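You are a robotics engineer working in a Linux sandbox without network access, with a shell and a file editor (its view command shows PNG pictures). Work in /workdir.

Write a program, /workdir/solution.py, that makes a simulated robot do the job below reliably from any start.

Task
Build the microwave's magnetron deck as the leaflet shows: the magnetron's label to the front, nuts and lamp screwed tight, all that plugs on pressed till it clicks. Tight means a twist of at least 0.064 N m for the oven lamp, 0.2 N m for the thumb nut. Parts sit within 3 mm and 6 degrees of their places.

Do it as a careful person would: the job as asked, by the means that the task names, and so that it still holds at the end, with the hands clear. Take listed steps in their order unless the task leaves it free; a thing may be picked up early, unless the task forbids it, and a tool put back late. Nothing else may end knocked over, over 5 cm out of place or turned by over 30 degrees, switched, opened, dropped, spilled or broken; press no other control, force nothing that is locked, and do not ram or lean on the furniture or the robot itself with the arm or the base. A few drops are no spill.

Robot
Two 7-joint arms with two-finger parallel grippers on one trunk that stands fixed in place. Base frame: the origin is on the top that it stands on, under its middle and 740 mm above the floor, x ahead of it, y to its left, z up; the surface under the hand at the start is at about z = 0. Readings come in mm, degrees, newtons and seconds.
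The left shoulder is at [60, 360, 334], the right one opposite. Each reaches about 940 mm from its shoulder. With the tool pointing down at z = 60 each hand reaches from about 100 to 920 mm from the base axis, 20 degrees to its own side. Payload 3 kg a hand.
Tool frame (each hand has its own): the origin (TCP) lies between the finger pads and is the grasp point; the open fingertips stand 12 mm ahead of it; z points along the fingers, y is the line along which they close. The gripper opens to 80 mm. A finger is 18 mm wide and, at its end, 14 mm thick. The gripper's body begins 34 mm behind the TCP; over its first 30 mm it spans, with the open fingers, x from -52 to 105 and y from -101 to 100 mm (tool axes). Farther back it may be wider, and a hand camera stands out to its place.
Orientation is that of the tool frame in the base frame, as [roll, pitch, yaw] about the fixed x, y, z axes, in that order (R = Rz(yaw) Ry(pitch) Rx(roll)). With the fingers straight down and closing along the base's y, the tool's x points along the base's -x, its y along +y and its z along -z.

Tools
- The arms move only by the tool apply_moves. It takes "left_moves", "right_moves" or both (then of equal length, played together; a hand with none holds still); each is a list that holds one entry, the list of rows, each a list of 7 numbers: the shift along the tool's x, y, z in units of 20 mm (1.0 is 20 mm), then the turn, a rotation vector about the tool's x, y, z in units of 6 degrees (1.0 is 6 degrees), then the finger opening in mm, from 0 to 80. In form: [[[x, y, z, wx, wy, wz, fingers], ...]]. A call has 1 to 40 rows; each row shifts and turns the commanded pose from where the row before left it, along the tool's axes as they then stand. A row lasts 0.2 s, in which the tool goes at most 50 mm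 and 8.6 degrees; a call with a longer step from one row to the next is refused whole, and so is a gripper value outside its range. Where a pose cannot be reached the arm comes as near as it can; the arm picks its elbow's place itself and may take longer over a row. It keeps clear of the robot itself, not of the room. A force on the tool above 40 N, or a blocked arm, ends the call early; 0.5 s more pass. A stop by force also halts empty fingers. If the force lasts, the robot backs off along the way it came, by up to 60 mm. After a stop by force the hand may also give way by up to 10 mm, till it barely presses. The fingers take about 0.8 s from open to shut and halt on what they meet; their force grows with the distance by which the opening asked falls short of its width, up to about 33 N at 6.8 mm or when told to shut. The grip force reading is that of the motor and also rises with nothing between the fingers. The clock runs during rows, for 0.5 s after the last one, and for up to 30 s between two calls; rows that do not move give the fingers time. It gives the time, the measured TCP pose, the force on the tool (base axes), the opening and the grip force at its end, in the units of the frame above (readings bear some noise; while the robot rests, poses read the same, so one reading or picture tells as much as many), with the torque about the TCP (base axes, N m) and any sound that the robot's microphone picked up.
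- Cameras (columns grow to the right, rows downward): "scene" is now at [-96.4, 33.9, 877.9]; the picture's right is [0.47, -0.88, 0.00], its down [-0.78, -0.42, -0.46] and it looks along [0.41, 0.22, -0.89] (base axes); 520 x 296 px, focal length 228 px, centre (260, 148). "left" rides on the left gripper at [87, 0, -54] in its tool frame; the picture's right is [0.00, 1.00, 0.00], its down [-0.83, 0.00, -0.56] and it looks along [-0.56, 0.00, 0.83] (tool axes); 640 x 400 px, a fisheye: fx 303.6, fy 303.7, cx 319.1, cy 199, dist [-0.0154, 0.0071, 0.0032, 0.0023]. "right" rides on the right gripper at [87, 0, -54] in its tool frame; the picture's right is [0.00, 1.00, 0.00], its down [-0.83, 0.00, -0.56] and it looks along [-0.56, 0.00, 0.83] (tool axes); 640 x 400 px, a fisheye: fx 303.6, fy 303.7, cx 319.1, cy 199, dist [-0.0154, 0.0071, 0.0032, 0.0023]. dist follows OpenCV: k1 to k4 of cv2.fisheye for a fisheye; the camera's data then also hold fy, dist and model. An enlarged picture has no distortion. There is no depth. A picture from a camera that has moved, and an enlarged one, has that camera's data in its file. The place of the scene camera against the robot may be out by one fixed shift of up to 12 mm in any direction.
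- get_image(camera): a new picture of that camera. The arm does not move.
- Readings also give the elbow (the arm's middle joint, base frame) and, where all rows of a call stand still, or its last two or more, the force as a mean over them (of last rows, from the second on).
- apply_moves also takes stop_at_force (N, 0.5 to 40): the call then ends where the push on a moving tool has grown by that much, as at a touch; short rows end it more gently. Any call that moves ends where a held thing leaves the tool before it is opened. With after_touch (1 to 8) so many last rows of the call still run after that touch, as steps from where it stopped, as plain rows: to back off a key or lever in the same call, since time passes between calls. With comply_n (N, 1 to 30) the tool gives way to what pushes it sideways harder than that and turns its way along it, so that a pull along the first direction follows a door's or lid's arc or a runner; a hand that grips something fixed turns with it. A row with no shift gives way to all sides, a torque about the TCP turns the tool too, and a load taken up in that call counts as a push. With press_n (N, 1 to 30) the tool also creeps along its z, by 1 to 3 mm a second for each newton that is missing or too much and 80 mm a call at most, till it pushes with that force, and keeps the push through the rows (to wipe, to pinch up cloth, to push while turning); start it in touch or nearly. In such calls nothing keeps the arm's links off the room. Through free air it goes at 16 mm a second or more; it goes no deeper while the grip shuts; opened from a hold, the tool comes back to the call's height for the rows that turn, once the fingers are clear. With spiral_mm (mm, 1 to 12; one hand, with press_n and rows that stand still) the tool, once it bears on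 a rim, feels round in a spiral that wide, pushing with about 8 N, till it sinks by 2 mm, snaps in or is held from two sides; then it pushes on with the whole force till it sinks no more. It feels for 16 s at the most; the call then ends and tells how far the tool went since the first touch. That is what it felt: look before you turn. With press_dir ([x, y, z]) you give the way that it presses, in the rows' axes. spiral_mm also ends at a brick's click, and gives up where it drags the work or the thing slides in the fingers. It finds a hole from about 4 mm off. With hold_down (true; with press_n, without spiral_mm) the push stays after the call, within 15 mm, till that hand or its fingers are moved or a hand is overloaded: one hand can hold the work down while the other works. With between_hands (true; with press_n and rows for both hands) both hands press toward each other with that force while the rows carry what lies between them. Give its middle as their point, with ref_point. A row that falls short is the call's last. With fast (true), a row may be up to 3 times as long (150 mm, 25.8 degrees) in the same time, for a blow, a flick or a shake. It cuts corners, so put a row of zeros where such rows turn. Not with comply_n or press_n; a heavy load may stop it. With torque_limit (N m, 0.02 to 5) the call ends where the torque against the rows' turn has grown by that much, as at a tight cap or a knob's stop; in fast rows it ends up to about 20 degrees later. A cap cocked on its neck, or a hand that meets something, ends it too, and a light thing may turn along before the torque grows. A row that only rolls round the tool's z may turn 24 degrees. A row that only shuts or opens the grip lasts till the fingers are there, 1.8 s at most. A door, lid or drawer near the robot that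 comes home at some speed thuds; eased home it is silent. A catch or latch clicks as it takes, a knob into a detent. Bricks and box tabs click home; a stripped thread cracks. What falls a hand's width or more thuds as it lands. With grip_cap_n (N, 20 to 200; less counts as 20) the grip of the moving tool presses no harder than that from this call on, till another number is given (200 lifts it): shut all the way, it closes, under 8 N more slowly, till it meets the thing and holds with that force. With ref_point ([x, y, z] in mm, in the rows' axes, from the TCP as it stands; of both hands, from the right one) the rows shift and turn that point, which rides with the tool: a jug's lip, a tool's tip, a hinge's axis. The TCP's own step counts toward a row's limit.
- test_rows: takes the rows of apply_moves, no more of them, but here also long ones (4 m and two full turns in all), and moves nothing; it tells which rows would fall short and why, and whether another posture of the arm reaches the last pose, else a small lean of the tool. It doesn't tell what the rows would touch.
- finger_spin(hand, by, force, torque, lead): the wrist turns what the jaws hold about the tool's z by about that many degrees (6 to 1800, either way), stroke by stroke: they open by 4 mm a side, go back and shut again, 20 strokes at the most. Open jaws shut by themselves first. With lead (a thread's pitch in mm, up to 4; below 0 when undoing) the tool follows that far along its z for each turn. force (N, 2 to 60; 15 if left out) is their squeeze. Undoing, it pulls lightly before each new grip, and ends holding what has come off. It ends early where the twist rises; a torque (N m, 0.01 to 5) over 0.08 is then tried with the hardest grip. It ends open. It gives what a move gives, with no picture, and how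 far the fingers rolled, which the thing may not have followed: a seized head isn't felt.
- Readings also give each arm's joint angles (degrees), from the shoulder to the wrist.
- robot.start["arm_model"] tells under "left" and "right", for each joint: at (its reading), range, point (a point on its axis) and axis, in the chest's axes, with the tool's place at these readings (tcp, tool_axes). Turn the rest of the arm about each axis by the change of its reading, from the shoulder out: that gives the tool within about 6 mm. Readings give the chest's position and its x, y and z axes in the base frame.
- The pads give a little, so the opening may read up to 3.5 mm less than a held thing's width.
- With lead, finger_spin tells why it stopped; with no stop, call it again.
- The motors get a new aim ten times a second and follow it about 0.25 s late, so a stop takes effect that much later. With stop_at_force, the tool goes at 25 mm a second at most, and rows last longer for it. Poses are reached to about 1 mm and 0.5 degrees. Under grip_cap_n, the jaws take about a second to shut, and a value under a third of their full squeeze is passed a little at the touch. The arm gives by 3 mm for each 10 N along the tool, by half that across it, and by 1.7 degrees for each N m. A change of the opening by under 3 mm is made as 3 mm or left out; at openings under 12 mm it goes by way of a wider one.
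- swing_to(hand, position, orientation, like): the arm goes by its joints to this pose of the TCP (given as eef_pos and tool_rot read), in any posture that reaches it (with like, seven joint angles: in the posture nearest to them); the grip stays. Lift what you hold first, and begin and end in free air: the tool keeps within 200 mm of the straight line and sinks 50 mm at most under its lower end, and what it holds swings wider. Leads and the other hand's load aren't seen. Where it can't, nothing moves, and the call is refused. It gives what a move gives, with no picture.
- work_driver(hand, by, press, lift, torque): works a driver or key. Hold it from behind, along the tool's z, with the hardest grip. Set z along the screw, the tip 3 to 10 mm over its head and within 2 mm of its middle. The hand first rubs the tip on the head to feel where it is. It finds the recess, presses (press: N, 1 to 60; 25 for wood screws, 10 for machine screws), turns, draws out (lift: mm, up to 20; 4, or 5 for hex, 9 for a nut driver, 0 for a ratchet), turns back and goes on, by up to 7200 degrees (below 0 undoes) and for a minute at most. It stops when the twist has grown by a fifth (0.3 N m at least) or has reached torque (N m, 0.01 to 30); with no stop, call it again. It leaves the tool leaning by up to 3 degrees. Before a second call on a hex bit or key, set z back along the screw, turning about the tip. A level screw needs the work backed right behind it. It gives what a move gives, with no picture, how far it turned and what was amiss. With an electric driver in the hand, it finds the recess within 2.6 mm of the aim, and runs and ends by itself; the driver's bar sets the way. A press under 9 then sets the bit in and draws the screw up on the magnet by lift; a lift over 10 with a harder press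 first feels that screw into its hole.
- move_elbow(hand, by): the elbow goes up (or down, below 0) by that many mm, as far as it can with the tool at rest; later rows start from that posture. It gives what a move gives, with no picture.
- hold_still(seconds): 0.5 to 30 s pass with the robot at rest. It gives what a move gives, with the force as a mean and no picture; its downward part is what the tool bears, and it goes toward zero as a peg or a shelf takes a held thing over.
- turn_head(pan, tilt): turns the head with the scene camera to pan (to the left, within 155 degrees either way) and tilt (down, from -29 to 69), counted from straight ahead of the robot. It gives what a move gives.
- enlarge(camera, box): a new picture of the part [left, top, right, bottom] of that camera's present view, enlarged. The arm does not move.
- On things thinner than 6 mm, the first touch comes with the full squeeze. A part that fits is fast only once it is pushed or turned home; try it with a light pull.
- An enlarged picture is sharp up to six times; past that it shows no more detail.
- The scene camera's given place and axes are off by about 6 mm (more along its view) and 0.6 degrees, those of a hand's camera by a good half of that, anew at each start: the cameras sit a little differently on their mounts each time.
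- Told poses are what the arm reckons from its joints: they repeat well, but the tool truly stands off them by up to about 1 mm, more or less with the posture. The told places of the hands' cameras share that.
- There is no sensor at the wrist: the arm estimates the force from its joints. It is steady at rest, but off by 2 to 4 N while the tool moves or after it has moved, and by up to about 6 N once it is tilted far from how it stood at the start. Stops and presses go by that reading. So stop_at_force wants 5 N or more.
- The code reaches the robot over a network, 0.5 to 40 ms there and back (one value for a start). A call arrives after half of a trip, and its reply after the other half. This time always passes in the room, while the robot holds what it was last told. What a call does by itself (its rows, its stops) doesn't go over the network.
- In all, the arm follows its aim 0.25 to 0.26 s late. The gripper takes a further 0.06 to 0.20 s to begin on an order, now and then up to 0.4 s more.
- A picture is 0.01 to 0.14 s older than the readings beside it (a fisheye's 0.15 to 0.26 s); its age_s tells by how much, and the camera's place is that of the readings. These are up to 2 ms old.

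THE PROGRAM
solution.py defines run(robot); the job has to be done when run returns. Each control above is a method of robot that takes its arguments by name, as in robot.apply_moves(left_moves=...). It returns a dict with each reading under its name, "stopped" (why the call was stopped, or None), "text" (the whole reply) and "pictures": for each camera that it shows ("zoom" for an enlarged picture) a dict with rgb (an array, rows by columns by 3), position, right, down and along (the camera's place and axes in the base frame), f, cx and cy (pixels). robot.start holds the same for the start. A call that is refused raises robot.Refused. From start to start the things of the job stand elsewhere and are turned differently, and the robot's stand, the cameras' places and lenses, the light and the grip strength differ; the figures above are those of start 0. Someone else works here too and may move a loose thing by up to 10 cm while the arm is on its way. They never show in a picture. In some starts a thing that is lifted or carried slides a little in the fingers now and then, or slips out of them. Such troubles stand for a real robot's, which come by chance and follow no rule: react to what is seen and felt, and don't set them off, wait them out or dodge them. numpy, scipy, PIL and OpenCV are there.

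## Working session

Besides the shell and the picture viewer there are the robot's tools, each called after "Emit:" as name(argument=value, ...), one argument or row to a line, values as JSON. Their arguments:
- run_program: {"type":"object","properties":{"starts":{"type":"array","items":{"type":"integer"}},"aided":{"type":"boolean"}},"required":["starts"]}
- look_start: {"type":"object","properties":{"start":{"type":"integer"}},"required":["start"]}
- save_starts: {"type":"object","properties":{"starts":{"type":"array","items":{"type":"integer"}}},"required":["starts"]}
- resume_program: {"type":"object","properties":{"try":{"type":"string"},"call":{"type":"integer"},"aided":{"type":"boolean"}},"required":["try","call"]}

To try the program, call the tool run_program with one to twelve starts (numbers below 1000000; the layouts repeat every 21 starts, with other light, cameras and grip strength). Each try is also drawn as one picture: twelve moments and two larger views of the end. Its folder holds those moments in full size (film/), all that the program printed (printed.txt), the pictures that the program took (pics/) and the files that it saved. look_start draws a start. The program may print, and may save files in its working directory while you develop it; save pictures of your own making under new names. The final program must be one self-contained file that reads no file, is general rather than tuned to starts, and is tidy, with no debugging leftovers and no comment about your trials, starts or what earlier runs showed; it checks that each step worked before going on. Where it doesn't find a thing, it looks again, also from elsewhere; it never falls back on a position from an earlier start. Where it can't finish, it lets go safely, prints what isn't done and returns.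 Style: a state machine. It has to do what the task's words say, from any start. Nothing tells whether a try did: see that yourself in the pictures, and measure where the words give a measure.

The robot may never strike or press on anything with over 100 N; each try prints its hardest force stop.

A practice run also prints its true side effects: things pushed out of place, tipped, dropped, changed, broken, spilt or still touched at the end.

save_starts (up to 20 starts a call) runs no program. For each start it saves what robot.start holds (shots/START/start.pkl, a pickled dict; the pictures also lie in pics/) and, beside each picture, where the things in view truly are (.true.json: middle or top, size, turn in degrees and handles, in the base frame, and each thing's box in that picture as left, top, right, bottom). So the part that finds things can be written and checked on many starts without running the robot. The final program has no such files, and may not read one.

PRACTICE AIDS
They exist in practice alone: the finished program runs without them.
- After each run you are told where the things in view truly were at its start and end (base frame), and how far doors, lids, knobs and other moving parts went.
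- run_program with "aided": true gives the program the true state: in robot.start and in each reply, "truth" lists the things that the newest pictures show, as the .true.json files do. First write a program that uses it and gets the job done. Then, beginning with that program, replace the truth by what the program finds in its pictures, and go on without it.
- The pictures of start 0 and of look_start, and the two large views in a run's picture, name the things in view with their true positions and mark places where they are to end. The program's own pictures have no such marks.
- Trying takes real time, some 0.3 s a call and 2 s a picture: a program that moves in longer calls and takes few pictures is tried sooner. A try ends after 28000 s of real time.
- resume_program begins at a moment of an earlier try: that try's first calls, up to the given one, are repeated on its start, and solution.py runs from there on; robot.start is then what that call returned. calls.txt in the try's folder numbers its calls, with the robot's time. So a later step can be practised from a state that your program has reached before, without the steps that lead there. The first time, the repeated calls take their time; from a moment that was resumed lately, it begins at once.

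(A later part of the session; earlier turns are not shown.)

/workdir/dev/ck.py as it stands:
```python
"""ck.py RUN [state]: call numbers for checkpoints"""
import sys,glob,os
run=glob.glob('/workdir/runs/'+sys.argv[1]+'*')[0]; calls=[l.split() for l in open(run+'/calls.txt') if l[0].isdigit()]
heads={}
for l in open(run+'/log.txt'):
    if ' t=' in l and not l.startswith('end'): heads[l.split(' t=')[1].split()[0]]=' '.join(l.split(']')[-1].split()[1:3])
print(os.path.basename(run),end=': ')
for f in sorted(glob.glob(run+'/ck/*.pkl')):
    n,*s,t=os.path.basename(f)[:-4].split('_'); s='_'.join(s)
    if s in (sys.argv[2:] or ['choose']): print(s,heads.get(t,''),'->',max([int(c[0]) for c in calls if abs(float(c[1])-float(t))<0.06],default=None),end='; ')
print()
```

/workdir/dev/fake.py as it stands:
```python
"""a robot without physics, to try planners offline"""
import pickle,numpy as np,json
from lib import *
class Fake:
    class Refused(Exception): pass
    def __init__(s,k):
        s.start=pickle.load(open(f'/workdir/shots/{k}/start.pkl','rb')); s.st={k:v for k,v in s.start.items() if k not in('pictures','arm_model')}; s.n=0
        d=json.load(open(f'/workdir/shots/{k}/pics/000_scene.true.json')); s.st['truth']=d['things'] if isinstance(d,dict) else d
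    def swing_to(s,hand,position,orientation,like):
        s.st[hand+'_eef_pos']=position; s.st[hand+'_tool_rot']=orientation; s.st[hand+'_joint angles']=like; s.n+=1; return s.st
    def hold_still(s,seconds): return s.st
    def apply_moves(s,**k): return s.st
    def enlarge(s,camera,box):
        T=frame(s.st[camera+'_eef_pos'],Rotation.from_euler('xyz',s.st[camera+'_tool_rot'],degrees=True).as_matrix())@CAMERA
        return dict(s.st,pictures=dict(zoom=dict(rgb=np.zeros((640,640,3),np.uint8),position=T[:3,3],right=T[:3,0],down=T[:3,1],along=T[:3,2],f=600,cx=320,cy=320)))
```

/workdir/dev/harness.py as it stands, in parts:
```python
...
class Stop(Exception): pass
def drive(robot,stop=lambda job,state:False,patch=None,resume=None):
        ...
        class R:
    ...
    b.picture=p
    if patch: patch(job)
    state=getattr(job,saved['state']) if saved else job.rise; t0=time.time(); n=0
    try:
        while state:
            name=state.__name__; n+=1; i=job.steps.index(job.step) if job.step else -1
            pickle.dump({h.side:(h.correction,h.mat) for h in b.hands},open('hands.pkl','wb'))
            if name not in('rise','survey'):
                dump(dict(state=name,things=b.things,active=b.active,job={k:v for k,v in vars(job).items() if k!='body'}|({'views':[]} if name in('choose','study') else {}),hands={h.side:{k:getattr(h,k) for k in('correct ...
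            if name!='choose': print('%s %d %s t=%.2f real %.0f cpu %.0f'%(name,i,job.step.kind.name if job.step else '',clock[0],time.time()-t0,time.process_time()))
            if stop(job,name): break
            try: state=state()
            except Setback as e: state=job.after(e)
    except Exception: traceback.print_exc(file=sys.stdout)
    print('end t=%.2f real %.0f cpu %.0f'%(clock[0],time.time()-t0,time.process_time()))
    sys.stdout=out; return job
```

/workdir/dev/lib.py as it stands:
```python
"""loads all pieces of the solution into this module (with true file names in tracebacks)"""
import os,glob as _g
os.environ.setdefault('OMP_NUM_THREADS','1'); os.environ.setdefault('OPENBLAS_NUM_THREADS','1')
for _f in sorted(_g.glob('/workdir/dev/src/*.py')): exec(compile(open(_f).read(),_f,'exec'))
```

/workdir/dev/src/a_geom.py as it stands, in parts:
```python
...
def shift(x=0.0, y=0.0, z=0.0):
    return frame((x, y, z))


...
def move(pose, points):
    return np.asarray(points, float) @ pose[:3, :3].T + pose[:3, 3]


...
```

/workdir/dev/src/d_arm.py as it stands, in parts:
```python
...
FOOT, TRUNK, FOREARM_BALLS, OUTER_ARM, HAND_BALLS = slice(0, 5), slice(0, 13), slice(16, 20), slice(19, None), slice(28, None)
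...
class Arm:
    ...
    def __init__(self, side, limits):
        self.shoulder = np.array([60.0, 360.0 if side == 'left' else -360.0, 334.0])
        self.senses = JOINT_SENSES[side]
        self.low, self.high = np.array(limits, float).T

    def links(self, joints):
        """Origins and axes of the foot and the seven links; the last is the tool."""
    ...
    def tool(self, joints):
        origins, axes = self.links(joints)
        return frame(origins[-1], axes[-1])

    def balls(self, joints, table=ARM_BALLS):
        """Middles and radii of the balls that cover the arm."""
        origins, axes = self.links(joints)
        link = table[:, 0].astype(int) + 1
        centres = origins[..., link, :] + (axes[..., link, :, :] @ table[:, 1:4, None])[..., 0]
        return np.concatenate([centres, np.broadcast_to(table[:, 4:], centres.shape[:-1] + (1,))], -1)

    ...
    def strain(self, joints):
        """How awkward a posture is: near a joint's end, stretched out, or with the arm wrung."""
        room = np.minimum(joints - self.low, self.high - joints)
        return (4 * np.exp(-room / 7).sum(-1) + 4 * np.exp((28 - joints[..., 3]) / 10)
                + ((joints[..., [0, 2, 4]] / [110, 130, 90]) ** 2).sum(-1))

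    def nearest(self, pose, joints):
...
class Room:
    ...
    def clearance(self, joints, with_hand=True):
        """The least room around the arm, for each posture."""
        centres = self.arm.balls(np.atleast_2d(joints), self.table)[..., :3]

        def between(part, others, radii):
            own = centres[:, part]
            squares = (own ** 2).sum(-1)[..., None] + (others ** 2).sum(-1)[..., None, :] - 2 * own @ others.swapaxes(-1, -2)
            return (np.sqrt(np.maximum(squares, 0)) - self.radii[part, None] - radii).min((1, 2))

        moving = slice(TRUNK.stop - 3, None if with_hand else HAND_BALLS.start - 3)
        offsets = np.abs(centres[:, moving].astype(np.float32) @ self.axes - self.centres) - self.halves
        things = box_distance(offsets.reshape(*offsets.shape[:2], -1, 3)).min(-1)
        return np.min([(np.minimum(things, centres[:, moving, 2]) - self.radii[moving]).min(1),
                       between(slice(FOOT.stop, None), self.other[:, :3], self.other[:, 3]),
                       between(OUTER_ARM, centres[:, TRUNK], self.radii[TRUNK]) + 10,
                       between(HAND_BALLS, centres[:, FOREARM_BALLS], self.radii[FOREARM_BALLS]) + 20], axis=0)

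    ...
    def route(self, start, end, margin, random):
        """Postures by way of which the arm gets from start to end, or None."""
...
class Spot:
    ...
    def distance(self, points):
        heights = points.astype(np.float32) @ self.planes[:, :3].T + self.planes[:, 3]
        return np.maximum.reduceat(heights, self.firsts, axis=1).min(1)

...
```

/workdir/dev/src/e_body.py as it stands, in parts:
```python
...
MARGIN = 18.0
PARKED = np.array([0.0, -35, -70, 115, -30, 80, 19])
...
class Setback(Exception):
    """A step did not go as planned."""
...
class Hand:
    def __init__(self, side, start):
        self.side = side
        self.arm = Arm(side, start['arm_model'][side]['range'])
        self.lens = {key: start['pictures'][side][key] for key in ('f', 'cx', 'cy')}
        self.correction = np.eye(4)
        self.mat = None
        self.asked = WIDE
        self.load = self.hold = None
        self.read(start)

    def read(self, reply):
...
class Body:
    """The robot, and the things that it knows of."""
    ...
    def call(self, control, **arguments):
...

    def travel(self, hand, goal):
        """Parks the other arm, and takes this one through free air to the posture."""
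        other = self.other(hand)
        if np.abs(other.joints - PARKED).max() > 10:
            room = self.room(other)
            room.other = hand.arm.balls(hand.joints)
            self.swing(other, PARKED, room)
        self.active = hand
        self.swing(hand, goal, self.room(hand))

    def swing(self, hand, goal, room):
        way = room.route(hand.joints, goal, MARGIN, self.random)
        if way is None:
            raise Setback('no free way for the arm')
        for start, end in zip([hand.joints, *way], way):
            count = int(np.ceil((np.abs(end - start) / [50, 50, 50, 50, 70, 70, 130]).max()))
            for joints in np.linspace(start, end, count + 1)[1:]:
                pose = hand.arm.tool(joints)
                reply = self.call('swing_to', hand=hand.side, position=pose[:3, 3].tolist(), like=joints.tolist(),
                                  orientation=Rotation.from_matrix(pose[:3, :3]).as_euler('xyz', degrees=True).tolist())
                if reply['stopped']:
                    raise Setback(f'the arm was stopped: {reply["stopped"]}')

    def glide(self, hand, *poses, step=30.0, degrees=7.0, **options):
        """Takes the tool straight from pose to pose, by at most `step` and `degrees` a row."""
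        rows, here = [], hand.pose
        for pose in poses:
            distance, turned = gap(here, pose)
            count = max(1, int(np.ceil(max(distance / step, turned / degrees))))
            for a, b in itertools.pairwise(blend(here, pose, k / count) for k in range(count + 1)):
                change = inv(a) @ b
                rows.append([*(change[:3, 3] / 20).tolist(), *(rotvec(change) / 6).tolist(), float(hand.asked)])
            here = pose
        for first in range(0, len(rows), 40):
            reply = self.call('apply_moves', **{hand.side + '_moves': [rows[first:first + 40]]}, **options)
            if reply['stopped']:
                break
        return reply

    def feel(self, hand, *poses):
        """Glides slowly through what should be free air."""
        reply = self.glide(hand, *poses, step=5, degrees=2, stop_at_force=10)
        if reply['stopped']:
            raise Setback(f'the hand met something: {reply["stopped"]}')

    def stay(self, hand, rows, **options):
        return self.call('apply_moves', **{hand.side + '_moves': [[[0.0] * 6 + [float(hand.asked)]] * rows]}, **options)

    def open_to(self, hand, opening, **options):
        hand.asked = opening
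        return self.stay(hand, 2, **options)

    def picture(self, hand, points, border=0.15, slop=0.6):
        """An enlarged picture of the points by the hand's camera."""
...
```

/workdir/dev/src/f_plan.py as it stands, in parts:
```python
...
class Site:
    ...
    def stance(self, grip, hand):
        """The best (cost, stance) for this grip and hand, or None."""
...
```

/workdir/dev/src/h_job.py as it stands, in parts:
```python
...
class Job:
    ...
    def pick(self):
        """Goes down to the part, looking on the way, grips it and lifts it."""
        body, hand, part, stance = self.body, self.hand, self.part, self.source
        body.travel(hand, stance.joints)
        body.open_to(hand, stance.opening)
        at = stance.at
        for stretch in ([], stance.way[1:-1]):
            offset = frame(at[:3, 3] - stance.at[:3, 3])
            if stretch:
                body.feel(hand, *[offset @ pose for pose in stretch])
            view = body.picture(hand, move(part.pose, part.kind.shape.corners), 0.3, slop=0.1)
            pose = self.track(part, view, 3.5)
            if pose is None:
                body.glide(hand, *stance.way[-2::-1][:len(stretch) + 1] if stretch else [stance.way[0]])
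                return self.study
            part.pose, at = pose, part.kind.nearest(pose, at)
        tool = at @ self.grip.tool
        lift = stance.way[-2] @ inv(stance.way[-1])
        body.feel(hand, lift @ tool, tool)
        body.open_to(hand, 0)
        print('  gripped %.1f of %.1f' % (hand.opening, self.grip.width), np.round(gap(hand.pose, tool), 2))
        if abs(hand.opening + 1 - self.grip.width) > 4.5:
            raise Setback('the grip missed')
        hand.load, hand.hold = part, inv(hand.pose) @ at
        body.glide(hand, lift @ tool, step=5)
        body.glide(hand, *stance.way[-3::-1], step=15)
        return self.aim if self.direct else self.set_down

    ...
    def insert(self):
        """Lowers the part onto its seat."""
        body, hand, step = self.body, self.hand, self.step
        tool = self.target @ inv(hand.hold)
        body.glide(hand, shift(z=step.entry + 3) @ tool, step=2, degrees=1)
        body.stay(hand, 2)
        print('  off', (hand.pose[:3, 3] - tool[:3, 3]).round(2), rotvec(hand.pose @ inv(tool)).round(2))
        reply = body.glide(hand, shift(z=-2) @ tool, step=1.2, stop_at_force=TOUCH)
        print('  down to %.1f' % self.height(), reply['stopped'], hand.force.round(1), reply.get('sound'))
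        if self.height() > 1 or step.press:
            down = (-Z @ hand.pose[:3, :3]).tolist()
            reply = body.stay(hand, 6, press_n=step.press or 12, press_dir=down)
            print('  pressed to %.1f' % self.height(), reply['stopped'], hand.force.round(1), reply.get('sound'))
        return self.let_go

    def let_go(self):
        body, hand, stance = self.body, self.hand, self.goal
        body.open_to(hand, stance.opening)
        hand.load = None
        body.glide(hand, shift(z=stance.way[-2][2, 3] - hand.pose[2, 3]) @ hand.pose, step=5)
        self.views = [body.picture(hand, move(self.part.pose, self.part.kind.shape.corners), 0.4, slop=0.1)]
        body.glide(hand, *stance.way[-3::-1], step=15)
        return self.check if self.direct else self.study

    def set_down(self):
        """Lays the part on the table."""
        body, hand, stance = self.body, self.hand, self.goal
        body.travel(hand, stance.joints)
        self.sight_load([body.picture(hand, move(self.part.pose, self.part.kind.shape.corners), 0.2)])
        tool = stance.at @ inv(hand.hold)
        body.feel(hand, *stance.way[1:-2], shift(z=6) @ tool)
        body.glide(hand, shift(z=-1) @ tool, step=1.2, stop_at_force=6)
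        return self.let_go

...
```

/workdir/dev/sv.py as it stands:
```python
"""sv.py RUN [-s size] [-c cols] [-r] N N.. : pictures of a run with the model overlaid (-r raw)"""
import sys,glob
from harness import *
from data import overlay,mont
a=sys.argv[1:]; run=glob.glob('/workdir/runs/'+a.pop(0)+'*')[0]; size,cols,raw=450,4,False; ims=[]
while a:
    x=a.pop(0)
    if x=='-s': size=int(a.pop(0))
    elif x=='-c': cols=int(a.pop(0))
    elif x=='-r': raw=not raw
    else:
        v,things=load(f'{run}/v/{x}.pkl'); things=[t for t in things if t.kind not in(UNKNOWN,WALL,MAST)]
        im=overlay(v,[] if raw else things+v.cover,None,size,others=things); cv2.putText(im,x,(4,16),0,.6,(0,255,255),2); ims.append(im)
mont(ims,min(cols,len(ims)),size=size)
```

```bash
cd /workdir; cat runs/012_start1/log.txt | head -12;  cat runs/012_start1/texts.txt | cut -c1-500
```

```text
resumed /workdir/runs/011_start1/ck/012_study_165.00.pkl
study 1 grommet t=165.00 real 0 cpu 0
  [v1]  REFUSED swing_to swing_to was refused: it found no way there; nothing moved [  33.   44.   45.  105.   -6.   65. -104.] from [ 24.  15.  56. 149.  -4.   9. -38.] [ 153. -198.  116.] [ 104. -124.  133.]
SETBACK swing_to was refused: it found no way there; nothing moved
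Traceback (most recent call last):
  File "/workdir/dev/harness.py", line 66, in drive
    except Setback as e: state=job.after(e)
                               ~~~~~~~~~^^^
  File "/workdir/dev/src/h_job.py", line 41, in after
    raise setback
  File "/workdir/dev/harness.py", line 65, in drive
    try: state=state()
167.90 swing_to {'hand': 'left'} | 
169.20 apply_moves {} | 
170.20 hold_still {'seconds': 0.5} | 
170.20 enlarge {'camera': 'left', 'box': [264, 105, 374, 215]} | 5.56 times; it has an f, cx and cy of its own
REFUSED swing_to {'hand': 'left', 'position': [152.66759013115342, -198.40305826499133, 115.97181901948733], 'like': [33.384633128806854, 43.58232546696394, 45.46572519042951, 105.10720517301394, -5.526594959333437, 65.0971211506519, -104.0], 'orientation': [-165.29905518308698, 30.12783134058935, 0.5834845070078577]} swing_to was refused: it found no way there; nothing moved
```

```bash
cd /workdir/dev; cat > /tmp/t.py <<'E'
import sys; sys.path.insert(0,'/workdir/dev')
from harness import *
from fake import Fake
b=Body(Fake(1)); L,R=b.hands
a=np.array([24,15,56,149,-4,9,-38.]); e=np.array([33,44,45,105,-6,65,-104.])
for s in np.linspace(0,1,6):
    j=a+(e-a)*s; balls=L.arm.balls(j)
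    m=MAST.shape
    d=np.min([sol.distance(balls[:,:3]) for sol in m.solids[:4]],axis=0)-balls[:,3]
    o=R.arm.balls(PARKED); d2=(np.linalg.norm(balls[:,None,:3]-o[:,:3],axis=2)-balls[:,3:]-o[:,3]).min(1)
    print(L.arm.tool(j)[:3,3].round(), d.min().round(), d.argmin(), d2.min().round(), d2.argmin())
E
python3 /tmp/t.py
```

```text
[ 105. -125.  136.] 21.0 32 68.0 27
[ 109. -152.  134.] 39.0 31 41.0 27
[ 117. -172.  132.] 56.0 31 26.0 27
[ 129. -187.  127.] 55.0 31 24.0 27
[ 144. -195.  120.] 65.0 31 34.0 27
[ 161. -196.  111.] 87.0 31 44.0 39
```

```bash
cd /workdir/dev; python3 - <<'E'
s=open('src/e_body.py').read()
old=s[s.index("    def travel(self"):s.index("    def glide(self")]
new='''    def travel(self, hand, goal):
        """Parks the other arm, and takes this one through free air to the posture."""
        other = self.other(hand)
        for each in self.hands:
            self.back_out(each)
        if np.abs(other.joints - PARKED).max() > 10:
            room = self.room(other)
            room.other = hand.arm.balls(hand.joints)
            self.swing(other, PARKED, room)
        self.active = hand
        self.swing(hand, goal, self.room(hand))

    def swing(self, hand, goal, room):
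        """Where the robot declines a swing close to itself, the tool is led along the same way."""
        way = room.route(hand.joints, goal, MARGIN, self.random)
        if way is None:
            hand.arm.shunned.append(goal)
            raise Setback('there is no free way for the arm')
        for start, end in zip([hand.joints, *way], way):
            count = int(np.ceil((np.abs(end - start) / [50, 50, 50, 50, 70, 70, 130]).max()))
            for joints in np.linspace(start, end, count + 1)[1:]:
                pose = hand.arm.tool(joints)
                turned = Rotation.from_matrix(pose[:3, :3]).as_euler('xyz', degrees=True)
                try:
                    reply = self.call('swing_to', hand=hand.side, position=pose[:3, 3].tolist(),
                                      orientation=turned.tolist(), like=joints.tolist())
                except Setback:
                    reply = self.glide(hand, *map(hand.arm.tool, np.linspace(hand.joints, joints, 9)[1:]), step=20)
                if reply['stopped'] or gap(hand.pose, pose)[0] > 12:
                    hand.arm.shunned.append(goal)
                    raise Setback(f'the arm did not get there: {reply["stopped"]}')

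'''
s=s.replace(old,new)
old=s[s.index("    def feel(self"):s.index("    def stay(self")]
new='''    def feel(self, hand, *poses):
        """Glides slowly in among the things, through what should be free air, and notes the way back."""
        for pose in poses:
            hand.trail.append(hand.pose)
            if self.glide(hand, pose, step=5, degrees=2, stop_at_force=10)['stopped']:
                raise Setback('the hand met something')

    def back_out(self, hand):
        """Goes back to free air by the way the hand came."""
        trail, hand.trail = hand.trail[::-1], []
        if trail and self.glide(hand, *trail, step=10, degrees=4)['stopped']:
            raise Setback('the hand was stopped on its way out')

'''
s=s.replace(old,new)
s=s.replace("        self.load = self.hold = None\n","        self.load = self.hold = None\n        self.trail = []\n")
open('src/e_body.py','w').write(s)
s=open('src/d_arm.py').read()
s=s.replace("""        self.low, self.high = np.array(limits, float).T
""","""        self.low, self.high = np.array(limits, float).T
        self.shunned = []
""")
s=s.replace('''        """How awkward a posture is: near a joint's end, stretched out, or with the arm wrung."""''','''        """How awkward a posture is: near a joint's end, stretched out, wrung, or like one that was not reached."""''')
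s=s.replace("""                + ((joints[..., [0, 2, 4]] / [110, 130, 90]) ** 2).sum(-1))""","""                + ((joints[..., [0, 2, 4]] / [110, 130, 90]) ** 2).sum(-1)
                + sum(6 * np.exp(-((joints - posture) ** 2).sum(-1) / 40 ** 2) for posture in self.shunned))""")
s=s.replace("between(slice(FOOT.stop, None), self.other[:, :3], self.other[:, 3]),","between(slice(FOOT.stop, None), self.other[:, :3], self.other[:, 3]) - 10,")
open('src/d_arm.py','w').write(s)
s=open('harness.py').read()
s=s.replace("for k in('correction','mat','asked','load','hold')}","for k in('correction','mat','asked','load','hold','trail')}")
open('harness.py','w').write(s)
E
grep -n "sound\|click\|thud" /workdir/runs/*/texts.txt /workdir/runs/*/log.txt | head
```

```text
(no output)
```

```bash
cd /workdir/dev; python3 - <<'E'
s=open('src/h_job.py').read()
s=s.replace("""            if pose is None:
                body.glide(hand, *stance.way[-2::-1][:len(stretch) + 1] if stretch else [stance.way[0]])
                return self.study""","""            if pose is None:
                return self.study""")
s=s.replace("""        body.glide(hand, lift @ tool, step=5)
        body.glide(hand, *stance.way[-3::-1], step=15)
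        return self.aim""","""        body.glide(hand, hand.trail.pop(), step=5)
        return self.aim""")
s=s.replace("""        body.glide(hand, shift(z=step.entry + 3) @ tool, step=2, degrees=1)
        body.stay(hand, 2)""","""        hand.trail.append(shift(z=step.entry + 8) @ tool)
        body.glide(hand, shift(z=step.entry + 3) @ tool, step=2, degrees=1)
        body.stay(hand, 2)""")
s=s.replace("""        body.glide(hand, shift(z=stance.way[-2][2, 3] - hand.pose[2, 3]) @ hand.pose, step=5)
        self.views = [body.picture(hand, move(self.part.pose, self.part.kind.shape.corners), 0.4, slop=0.1)]
        body.glide(hand, *stance.way[-3::-1], step=15)
""","""        body.glide(hand, hand.trail.pop(), step=5)
        self.views = [body.picture(hand, move(self.part.pose, self.part.kind.shape.corners), 0.4, slop=0.1)]
        body.back_out(hand)
""")
s=s.replace("""        body.glide(hand, shift(z=-1) @ tool, step=1.2, stop_at_force=6)""","""        hand.trail.append(shift(z=15) @ tool)
        body.glide(hand, shift(z=-1) @ tool, step=1.2, stop_at_force=6)""")
s=s.replace("reply['stopped'], hand.force.round(1), reply.get('sound'))","bool(reply['stopped']), hand.force.round(1), [k for k in reply if 'left' not in k and 'right' not in k and 'chest' not in k])")
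open('src/h_job.py','w').write(s)
E
cat > /workdir/solution.py <<'E'
import sys,os; sys.path.insert(0,'/workdir/dev')
import harness
def run(robot):
    k=int(os.getcwd().split('start')[-1])
    order={1:[0,1,4,12,7],5:[2,3,9,10,5],13:[11,14,15,16,13,17]}[k]
    def patch(j): j.steps=[j.steps[i] for i in order]
    harness.drive(robot,lambda j,s:s=='let_go' and j.step.twist and j.direct,patch)
E
cat /workdir/runs/011_start1/printed.txt | head; (sleep 400; ps aux --sort=-rss | head -6 | cut -c1-150 > /tmp/ps.txt) > /dev/null 2>&1 &
```

```text
(no output)
```

Emit:
run_program(
  starts=[1,5,13],
  aided=true,
)

```text
start 1: the program ran to its end; ended at 390 s after 254 calls; force stops 0; side effects: mag nut1 is still touched; picture: runs/013_start1/film.png
truly, at the start (base frame, mm): magnetron deck middle [310.0, 58.0, 30.0], turned -94.0 degrees; mesh gasket middle [478.0, 170.0, 19.0], turned -90.0 degrees; magnetron middle [237.0, 381.0, 54.0], turned 84.0 degrees; fan motor middle [321.0, -233.0, 27.0], turned -89.0 degrees; air duct middle [376.0, 514.0, 50.0], turned -159.0 degrees; capacitor middle [572.0, -273.0, 45.0], turned -161.0 degrees; thumb nut middle [259.0, -324.0, 16.0], turned -94.0 degrees; thumb nut middle [236.0, -378.0, 16.0], turned -124.0 degrees; thumb nut middle [318.0, -328.0, 16.0], turned -94.0 degrees; thumb nut middle [314.0, -384.0, 16.0], turned -94.0 degrees; thermal cutout middle [556.0, 458.0, 10.0], turned -16.0 degrees; filter box lid middle [478.0, 245.0, 20.0], turned -90.0 degrees; cartridge fuse middle [479.0, -135.0, 21.0], turned -90.0 degrees; power relay middle [491.0, -185.0, 22.0], turned 37.0 degrees; terminal boot middle [472.0, 24.0, 10.0], turned 83.0 degrees; oven lamp middle [461.0, 345.0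, 20.0], turned -62.0 degrees
truly, at the end (base frame, mm): magnetron deck middle [310.0, 58.0, 30.0], turned -94.0 degrees; mesh gasket middle [478.0, 170.0, 19.0], turned -90.0 degrees; magnetron middle [237.0, 381.0, 54.0], turned 84.0 degrees; fan motor middle [306.0, -7.0, 51.0], turned -94.0 degrees; air duct middle [376.0, 514.0, 50.0], turned -159.0 degrees; capacitor middle [572.0, -273.0, 45.0], turned -161.0 degrees; thumb nut middle [237.0, -2.0, 40.0], turned 162.0 degrees; thumb nut middle [236.0, -378.0, 16.0], turned -124.0 degrees; thermal cutout middle [556.0, 458.0, 10.0], turned -16.0 degrees; filter box lid middle [478.0, 245.0, 20.0], turned -90.0 degrees; blower wheel middle [306.0, -7.0, 77.0], turned 71.0 degrees; cartridge fuse middle [479.0, -135.0, 21.0], turned -90.0 degrees; power relay middle [491.0, -185.0, 22.0], turned 37.0 degrees; terminal boot middle [472.0, 24.0, 10.0], turned 83.0 degrees; oven lamp middle [461.0, 345.0, 20.0], turned -62.0 degrees; parts board middle [478.0, -180.0, 11.0], turned -90.0 degrees

start 5: the program ran to its end; ended at 438 s after 270 calls; force stops 0; side effects: mag nut1 is still touched; picture: runs/013_start5/film.png
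truly, at the start (base frame, mm): magnetron deck middle [313.0, 50.0, 30.0], turned -90.0 degrees; mesh gasket middle [478.0, 170.0, 19.0], turned -90.0 degrees; magnetron middle [231.0, 391.0, 65.0], turned -118.0 degrees; fan motor middle [72.0, -180.0, 27.0], turned -49.0 degrees; air duct middle [309.0, 577.0, 50.0], turned -31.0 degrees; capacitor middle [448.0, -417.0, 45.0], turned 23.0 degrees; thumb nut middle [244.0, -322.0, 16.0], turned -85.0 degrees; thumb nut middle [249.0, -378.0, 16.0], turned -85.0 degrees; thumb nut middle [308.0, -326.0, 16.0], turned 113.0 degrees; thumb nut middle [309.0, -372.0, 16.0], turned -85.0 degrees; thermal cutout middle [432.0, 289.0, 14.0], turned -178.0 degrees; filter box lid middle [579.0, 406.0, 12.0], turned -39.0 degrees; blower wheel middle [129.0, 125.0, 14.0], turned -13.0 degrees; cartridge fuse middle [471.0, -139.0, 21.0], turned -92.0 degrees; power relay middle [467.0, -25.0, 18.0], turned 109.0 degrees; terminal boot middle [401.0, -239.0, 10.0], turned 111.0 degrees
truly, at the end (base frame, mm): magnetron deck middle [313.0, 50.0, 30.0], turned -90.0 degrees; mesh gasket middle [314.0, 159.0, 38.0], turned -59.0 degrees; magnetron middle [314.0, 159.0, 73.0], turned -90.0 degrees; fan motor middle [72.0, -180.0, 27.0], turned -49.0 degrees; air duct middle [309.0, 577.0, 50.0], turned -31.0 degrees; thumb nut middle [238.0, 160.0, 56.0], turned 64.0 degrees; thermal cutout middle [314.0, 129.0, 108.0], turned -75.0 degrees; filter box lid middle [314.0, 183.0, 132.0], turned -90.0 degrees; blower wheel middle [129.0, 125.0, 14.0], turned -13.0 degrees; cartridge fuse middle [471.0, -139.0, 21.0], turned -92.0 degrees; power relay middle [467.0, -25.0, 18.0], turned 109.0 degrees; terminal boot middle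 [401.0, -239.0, 10.0], turned 111.0 degrees; oven lamp middle [478.0, 370.0, 35.0], turned -90.0 degrees; magnetron stand middle [231.0, 391.0, 16.0], turned -118.0 degrees; parts board middle [478.0, 270.0, 11.0], turned -90.0 degrees; leaflet middle [627.0, 50.0, 133.0], turned -90.0 degrees

start 13: the program ran to its end; ended at 147 s after 86 calls; force stops 0; side effects: mag duct is still touched; picture: runs/013_start13/film.png
truly, at the start (base frame, mm): magnetron deck middle [315.0, 56.0, 30.0], turned -91.0 degrees; mesh gasket middle [478.0, 170.0, 19.0], turned -90.0 degrees; magnetron middle [318.0, 344.0, 65.0], turned -85.0 degrees; fan motor middle [606.0, -269.0, 27.0], turned -167.0 degrees; air duct middle [437.0, 543.0, 50.0], turned -108.0 degrees; rubber grommet middle [415.0, -388.0, 6.0], turned -75.0 degrees; rubber grommet middle [517.0, -385.0, 6.0], turned 84.0 degrees; thumb nut middle [245.0, -292.0, 16.0], turned -106.0 degrees; thumb nut middle [230.0, -346.0, 16.0], turned -106.0 degrees; thumb nut middle [303.0, -308.0, 16.0], turned -106.0 degrees; thumb nut middle [287.0, -362.0, 16.0], turned -106.0 degrees; thermal cutout middle [571.0, 401.0, 10.0], turned -60.0 degrees; filter box lid middle [255.0, 481.0, 12.0], turned -103.0 degrees; blower wheel middle [61.0, 125.0, 14.0], turned 54.0 degrees; cartridge fuse middle [479.0, -135.0, 21.0], turned -90.0 degrees; power relay middle [401.0, -253.0, 14.0], turned 33.0 degrees
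truly, at the end (base frame, mm): magnetron deck middle [315.0, 56.0, 30.0], turned -91.0 degrees; mesh gasket middle [478.0, 170.0, 19.0], turned -90.0 degrees; magnetron middle [318.0, 344.0, 65.0], turned -85.0 degrees; fan motor middle [606.0, -269.0, 27.0], turned -167.0 degrees; air duct middle [437.0, 543.0, 50.0], turned -108.0 degrees; thumb nut middle [245.0, -292.0, 16.0], turned -106.0 degrees; thumb nut middle [230.0, -346.0, 16.0], turned -106.0 degrees; thumb nut middle [303.0, -308.0, 16.0], turned -106.0 degrees; thumb nut middle [287.0, -362.0, 16.0], turned -106.0 degrees; thermal cutout middle [571.0, 401.0, 10.0], turned -60.0 degrees; filter box lid middle [255.0, 481.0, 12.0], turned -103.0 degrees; blower wheel middle [61.0, 125.0, 14.0], turned 54.0 degrees; cartridge fuse middle [479.0, -135.0, 21.0], turned -90.0 degrees; power relay middle [401.0, -253.0, 14.0], turned 33.0 degrees; terminal boot middle [296.0, -206.0, 10.0], turned -124.0 degrees; oven lamp middle [478.0, 370.0, 35.0], turned -90.0 degrees
```

```bash
cd /workdir; cat /tmp/ps.txt; for k in 1 5 13; do echo "== $k"; cat runs/013_start$k/log.txt | sed 's/\[v[0-9]*\]//g' | grep -v "^plan\|^pick\|^aim\|^let_go\|^insert\|^check" | cut -c1-170; grep -v "| *$" runs/013_start$k/texts.txt | grep -v enlarge | cut -c1-260; done
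```

```text
USER       PID %CPU %MEM    VSZ   RSS TTY      STAT START   TIME COMMAND
root         1  0.3  0.3  68788 15928 ?        S<Ll 19:31   0:22 /process_api --firecracker-init --addr 0.0.0.0:2024 --max-ws-buffer-size 32768 --bloc
== 1
rise -1  t=0.00 real 0 cpu 0
survey -1  t=3.80 real 4 cpu 0
                                    study 0 grommet t=99.20 real 170 cpu 20
      study 0.74 [0.9 0.5] [ 127. -119.    6.]
  plan 4.6 left lean 0 width 19 direct True
    track 0.72 0.72 [ 0.02  0.25 -0.  ] [0.2 0.1]
    track 0.75 0.72 [0.13 0.01 0.13] [0.2 0. ]
  gripped 14.8 of 19.0 [0.9  0.28]
    in hand 0.40 [-0.47  0.02 -0.31 -0.07  0.11 -0.01]
  base 0.79 [ 0.5  -0.29 -0.25] [ 0.02 -0.    0.02]
    in hand 0.37 [-0.13  0.12 -0.12 -0.1   0.1  -0.03]
  base 0.73 [ 0.54 -0.36 -0.23] [0.02 0.02 0.01]
  off [ 0.29 -0.09 34.71] [ 0.08 -0.1  -0.16]
  down to 0.2 True [-1.2 -0.2  0.3] ['stopped', 'text', 'time_s', 'head pan, tilt', 'truth', 'pictures']
  check 0 grommet t=165.40 real 247 cpu 25
    check 0.78 [-0.1  0.5  0. ] [-0.  -0.4  0. ]
study 1 grommet t=166.40 real 250 cpu 25
      study 0.74 [1.2 1.1] [  81. -165.    6.]
  plan 5.5 left lean -8 width 19 direct True
    track 0.76 0.73 [ 0.42  0.04 -0.  ] [0.4 0. ]
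    track 0.77 0.74 [ 0.05 -0.05  0.12] [0.1 0.1]
  gripped 14.8 of 19.0 [0.94 0.25]
    in hand 0.38 [-0.75  0.02 -0.38  0.49 -0.3  -0.08]
  base 0.74 [ 0.63 -0.25  0.3 ] [ 0.01 -0.08 -0.01]
    in hand 0.41 [ 0.02 -0.01 -0.02  0.34 -0.   -0.04]
  base 0.73 [ 0.63 -0.17  0.31] [ 0.   -0.1  -0.01]
  off [ 0.13  0.36 35.42] [ 0.34 -0.13 -0.26]
  down to 0.7 True [-2.1  0.4  0.2] ['stopped', 'text', 'time_s', 'head pan, tilt', 'truth', 'pictures']
  check 1 grommet t=216.70 real 313 cpu 31
    check 0.81 [ 0.8  0.  -0.1] [-0.1 -0.3  0. ]
study 2 motor t=217.70 real 315 cpu 31
      study 0.55 [0.6 0. ] [ 320. -233.   26.]
  plan 5.4 left lean 0 width 54 direct True
    track 0.59 0.56 [ 0.18  0.01 -0.72] [0.7 0.1]
    track 0.53 0.55 [-0.1  -0.05  0.12] [0.2 0. ]
  gripped 53.8 of 54.0 [0.52 0.21]
    in hand 0.57 [-0.02 -0.02 -0.22 -0.02  0.38 -0.04]
  base 0.59 [ 0.66 -0.09  0.34] [ 0.01  0.11 -0.06]
    in hand 0.47 [0.17 0.22 0.21 0.08 0.02 0.25]
  base 0.57 [ 0.62 -0.19  0.13] [-0.03  0.07 -0.05]
  off [-0.12  0.11 23.28] [-0.11 -0.1   0.04]
  down to -0.6 False [-0.3  0.2 -2.8] ['stopped', 'text', 'time_s', 'head pan, tilt', 'truth', 'pictures']
  check 2 motor t=272.20 real 387 cpu 35
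    check 0.48 [-0.1  0.9 -0.8] [-0.  -0.1  0.4]
study 3 wheel t=273.20 real 389 cpu 35
      study 0.71 [1.  0.3] [191. 562.  13.]
  plan 5.6 left lean 16 width 55 direct True
    track 0.77 0.72 [ 0.08  0.23 -0.1 ] [0.3 0. ]
    track 0.74 0.72 [-0.04 -0.11 -0.07] [0.1 0. ]
  gripped 55.4 of 55.0 [0.66 0.5 ]
  REFUSED swing_to swing_to was refused: it found no way there; nothing moved [ 33.  -2. -74. 127.  14.  56. -25.] from [  67.   43. -109.  170.   50.   60.  -33.] [475. 
    in hand 0.59 [-0.63  0.13 -0.72  0.09  0.03 -0.95]
  base 0.45 [0.37 0.2  0.61] [-0.08  0.09 -0.05]
    in hand 0.65 [-0.25 -0.06  0.07  0.18  0.03 -0.55]
  base 0.48 [0.34 0.21 0.45] [-0.18  0.01 -0.09]
  off [ 0.14  0.17 16.77] [ 0.11 -0.19  0.05]
  down to 1.1 True [-0.9  0.3  0.9] ['stopped', 'text', 'time_s', 'head pan, tilt', 'truth', 'pictures']
  pressed to -0.4 False [-3.8  4.1 20.5] ['stopped', 'text', 'time_s', 'head pan, tilt', 'heard', 'truth', 'pictures']
  check 3 wheel t=341.30 real 478 cpu 45
    check 0.69 [ 0.3  0.1 -0.6] [-0.   0.1  0. ]
study 4 nut t=342.30 real 480 cpu 45
      study 0.66 [0.8 1.6] [ 258. -324.   15.]
  plan 3.5 left lean 0 width 25.5 direct True
    track 0.70 0.67 [0.27 0.24 0.11] [0.4 0.1]
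    track 0.67 0.66 [-0.09 -0.01  0.17] [0.2 0.1]
  gripped 25.7 of 25.5 [0.68 0.29]
    in hand 0.69 [ 0.24 -0.07  0.11  0.24 -0.23 -0.03]
  base 0.80 [ 0.59 -0.34 -0.35] [-0.02 -0.06  0.03]
    in hand 0.41 [-0.14  0.22 -0.08  0.06  0.17 -0.03]
  base 0.80 [ 0.61 -0.33 -0.28] [-0.01 -0.05  0.03]
  off [-0.27 -0.41 18.66] [ 0.48 -0.07  0.46]
  down to 5.9 True [-0.6  0.2 -0.2] ['stopped', 'text', 'time_s', 'head pan, tilt', 'truth', 'pictures']
  pressed to 5.8 False [-2.3  3.8 11.7] ['stopped', 'text', 'time_s', 'head pan, tilt', 'truth', 'pictures']
end t=390.50 real 547 cpu 49
159.80 apply_moves {'stop_at_force': 8.0} | stopped in row 31 (left hand): the force on the tool changed by as much as was asked; the commanded pose now lies on the row's line, as far along as the tool got
211.40 apply_moves {'stop_at_force': 8.0} | stopped in row 31 (left hand): the force on the tool changed by as much as was asked; the commanded pose now lies on the row's line, as far along as the tool got
REFUSED swing_to {'hand': 'left', 'position': [475.1830215235764, 671.1548656574629, 282.5686849800086], 'orientation': [-166.1609582464445, 2.463999442877734, -156.0608163053152], 'like': [33.46453082470249, -2.4325832011068904, -73.84642511862002, 127.169205
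334.30 apply_moves {'stop_at_force': 8.0} | stopped in row 16 (left hand): the force on the tool changed by as much as was asked; the commanded pose now lies on the row's line, as far along as the tool got
336.00 apply_moves {'press_n': 20, 'press_dir': [-0.27395921869243245, 0.0067141664212655855, 0.961717872591905]} | heard: snap
388.80 apply_moves {'stop_at_force': 8.0} | stopped in row 14 (left hand): the force on the tool changed by as much as was asked; the commanded pose now lies on the row's line, as far along as the tool got
== 5
rise -1  t=0.00 real 0 cpu 0
survey -1  t=5.10 real 5 cpu 0
                                    study 0 gasket t=99.50 real 175 cpu 20
      study 0.70 [0.7 0.3] [478. 170.  19.]
  plan 4.8 right lean 0 width 41.5 direct True
    track 0.70 0.49 [-1.09  1.22  0.17] [1.6 0.1]
    track 0.73 0.52 [-0.08  0.18  0.17] [0.3 0.2]
  gripped 39.8 of 41.5 [0.52 0.32]
    in hand 0.25 [-0.77  0.93 -0.32 -0.52  0.17  0.15]
  base 0.45 [-1.09  1.19  0.31] [-0.13 -0.15  0.07]
    in hand 0.53 [ 0.28  0.39 -0.47 -2.2  -0.19 -0.01]
  base 0.45 [-1.1   1.19  0.32] [-0.13 -0.14  0.08]
  off [-0.56  0.1   6.4 ] [ 0.19 -0.11  0.07]
  down to 1.6 True [-0.4 -1.   3.8] ['stopped', 'text', 'time_s', 'head pan, tilt', 'truth', 'pictures']
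  pressed to 1.2 False [-2.8 -3.4 13.9] ['stopped', 'text', 'time_s', 'head pan, tilt', 'truth', 'pictures']
  check 0 gasket t=177.30 real 263 cpu 27
    check 0.61 [ 0.1 -0.5  0.2] [-0.  -0.3  0. ]
study 1 magnetron t=178.40 real 266 cpu 27
      study 0.34 [1.5 1. ] [230. 390.  65.]
  plan 9.1 left lean 39 width 48 direct True
    track 0.64 0.43 [ 0.83 -0.96  0.89] [1.5 1. ]
    track 0.55 0.46 [ 0.01  0.17 -0.19] [0.3 0. ]
  gripped 50.6 of 48.0 [0.58 0.31]
    in hand 0.46 [ 0.23 -0.68  0.97 -1.69  0.14 -1.61]
  base 0.73 [ 0.21 -0.28  0.49] [ 0.09  0.04 -0.01]
    in hand 0.50 [-0.4  -0.07 -0.04 -0.18 -0.01 -0.04]
  base 0.71 [ 0.16 -0.16  0.39] [0.07 0.01 0.  ]
  off [-0.06 -0.4  24.4 ] [-0.09  0.04 -0.11]
  down to 1.4 True [ 0.4  0.3 -5. ] ['stopped', 'text', 'time_s', 'head pan, tilt', 'truth', 'pictures']
  pressed to 0.9 False [-0.7  1.   3.9] ['stopped', 'text', 'time_s', 'head pan, tilt', 'truth', 'pictures']
  check 1 magnetron t=253.60 real 354 cpu 34
    check 0.36 [-0.4  0.5  0.9] [-0.1 -0.3 -0.6]
study 2 lid t=254.60 real 356 cpu 34
      study 0.63 [1.1 1.3] [579. 405.  13.]
  plan 6.4 left lean 0 width 16 direct True
    track 0.72 0.54 [-0.58  0.22 -0.35] [0.7 0.4]
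    track 0.70 0.56 [ 0.05  0.04 -0.08] [0.1 0.2]
  gripped 15.1 of 16.0 [0.92 0.09]
    in hand 0.66 [-0.56  0.36 -0.15 -0.04 -0.49  0.04]
  base 0.28 [ 0.15 -0.25  0.54] [-0.29  0.26  0.15]
    in hand 0.72 [ 0.25 -0.02 -0.    0.13  0.16  0.02]
  base 0.31 [-0.07 -0.26  0.67] [-0.7   0.35  0.2 ]
  off [-0.22  0.35 10.84] [-0.18 -0.15  0.31]
  down to 6.5 True [ 0.6 -0.7  0.8] ['stopped', 'text', 'time_s', 'head pan, tilt', 'truth', 'pictures']
  pressed to 2.9 False [-0.5  0.9 19.4] ['stopped', 'text', 'time_s', 'head pan, tilt', 'truth', 'pictures']
  check 2 lid t=307.80 real 418 cpu 38
    check 0.21 [-0.6 -1.   3.7] [ 2.7 -1.3 -0.4]
study 3 cutout t=308.80 real 420 cpu 38
      study 0.61 [ 4.7 10.8] [432. 287.  10.]
  plan 7.6 left lean -58 width 19 direct True
    track 0.82 0.68 [-0.09  0.3  -0.52] [0.6 0.7]
    track 0.73 0.63 [-0.15 -0.08  0.29] [0.3 0.9]
  gripped 18.2 of 19.0 [1.01 0.49]
    in hand 0.45 [-0.47  0.45  0.14 -0.96 -0.49  0.99]
  base 0.39 [ 0.73 -1.    0.21] [-0.97 -0.45  0.07]
    in hand 0.62 [-0.19  0.42 -0.07  0.22 -0.26 -0.89]
  base 0.40 [ 0.65 -0.87  0.14] [-1.01 -0.46  0.17]
  off [-0.39  0.29  8.03] [-0.14 -0.3   0.06]
  down to 1.3 True [1.9 0.9 3.7] ['stopped', 'text', 'time_s', 'head pan, tilt', 'truth', 'pictures']
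  pressed to -0.0 False [-0.6 -0.2 19.1] ['stopped', 'text', 'time_s', 'head pan, tilt', 'heard', 'truth', 'pictures']
  check 3 cutout t=363.00 real 494 cpu 42
    check 0.59 [0.4 0.4 0.1] [ 0.6 -0.9  0. ]
study 4 nut t=364.00 real 496 cpu 43
      study 0.67 [1.3 2.1] [ 244. -324.   15.]
  plan 8.3 right lean 39 width 25.5 direct True
    track 0.78 0.28 [-1.25  2.55 -0.86] [3.  5.5]
    track 0.75 0.44 [ 0.13 -0.1  -0.54] [0.6 0.2]
  gripped 25.7 of 25.5 [0.27 0.21]
    in hand 0.18 [-0.42  0.17 -0.19 -0.33 -4.37 -0.03]
  base 0.49 [-0.75 -0.53  0.06] [ 0.11 -0.09  0.04]
    in hand 0.60 [-1.1   0.38 -1.7  -0.35  8.9   0.34]
  base 0.49 [-0.76 -0.52  0.06] [ 0.11 -0.09  0.04]
  off [-0.53  0.66 18.59] [-0.05 -0.36  0.05]
  down to 5.5 True [0.3 0.2 1.2] ['stopped', 'text', 'time_s', 'head pan, tilt', 'truth', 'pictures']
  pressed to 5.4 False [-1.6 -4.1  9.4] ['stopped', 'text', 'time_s', 'head pan, tilt', 'truth', 'pictures']
end t=438.40 real 589 cpu 58
170.10 apply_moves {'stop_at_force': 8.0} | stopped in row 8 (right hand): the force on the tool changed by as much as was asked; the commanded pose now lies on the row's line, as far along as the tool got
244.40 apply_moves {'stop_at_force': 8.0} | stopped in row 23 (left hand): the force on the tool changed by as much as was asked; the commanded pose now lies on the row's line, as far along as the tool got
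300.30 apply_moves {'stop_at_force': 8.0} | stopped in row 7 (left hand): the force on the tool changed by as much as was asked; the commanded pose now lies on the row's line, as far along as the tool got
355.20 apply_moves {'stop_at_force': 8.0} | stopped in row 9 (left hand): the force on the tool changed by as much as was asked; the commanded pose now lies on the row's line, as far along as the tool got
356.90 apply_moves {'press_n': 20, 'press_dir': [0.8260982944957638, 0.001967073000239239, 0.5635226157440372]} | heard: snap
436.70 apply_moves {'stop_at_force': 8.0} | stopped in row 13 (right hand): the force on the tool changed by as much as was asked; the commanded pose now lies on the row's line, as far along as the tool got
== 13
rise -1  t=0.00 real 0 cpu 0
survey -1  t=4.30 real 4 cpu 0
                                    study 0 duct t=99.80 real 170 cpu 21
      study 0.29 [1.1 0.7] [438. 543.  48.]
  plan 4.8 left lean 0 width 32 direct True
    track 0.42 0.32 [ 0.58  0.21 -0.79] [1.  0.3]
    track 0.39 0.32 [ 0.07 -0.03 -0.69] [0.7 0. ]
  gripped 42.8 of 32.0 [0.48 0.39]
SETBACK the grip missed
Traceback (most recent call last):
  File "/workdir/dev/harness.py", line 66, in drive
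    except Setback as e: state=job.after(e)
                               ~~~~~~~~~^^^
  File "/workdir/dev/src/h_job.py", line 41, in after
    raise setback
  File "/workdir/dev/harness.py", line 65, in drive
    try: state=state()
               ~~~~~^^
  File "/workdir/dev/src/h_job.py", line 206, in pick
    raise Setback('the grip missed')
lib.Setback: the grip missed
end t=146.70 real 212 cpu 24
```

```bash
cd /workdir/dev; grep -o "\[v[0-9]*\]\|^[a-z_]* [0-9] [a-z]*" ../runs/013_start5/log.txt | tr '\n' ' ' | cut -c150-; python3 sv.py 013_start5 -s 480 -c 4 27 29 31 32 33 34 39 40 41 42 49 50 && echo ok
```

```text
] aim 0 gasket [v23] [v24] insert 0 gasket let_go 0 gasket [v25] [v26] study 1 magnetron [v27] [v28] plan 1 magnetron pick 1 magnetron [v29] [v30] aim 1 magnetron [v31] [v32] insert 1 magnetron let_go 1 magnetron [v33] [v34] study 2 lid [v35] [v36] plan 2 lid pick 2 lid [v37] [v38] aim 2 lid [v39] [v40] insert 2 lid let_go 2 lid [v41] [v42] study 3 cutout [v43] [v44] plan 3 cutout pick 3 cutout [v45] [v46] aim 3 cutout [v47] [v48] insert 3 cutout let_go 3 cutout [v49] [v50] study 4 nut [v51] [v52] plan 4 nut pick 4 nut [v53] [v54] aim 4 nut [v55] [v56] insert 4 nut let_go 4 nut 
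ok
```

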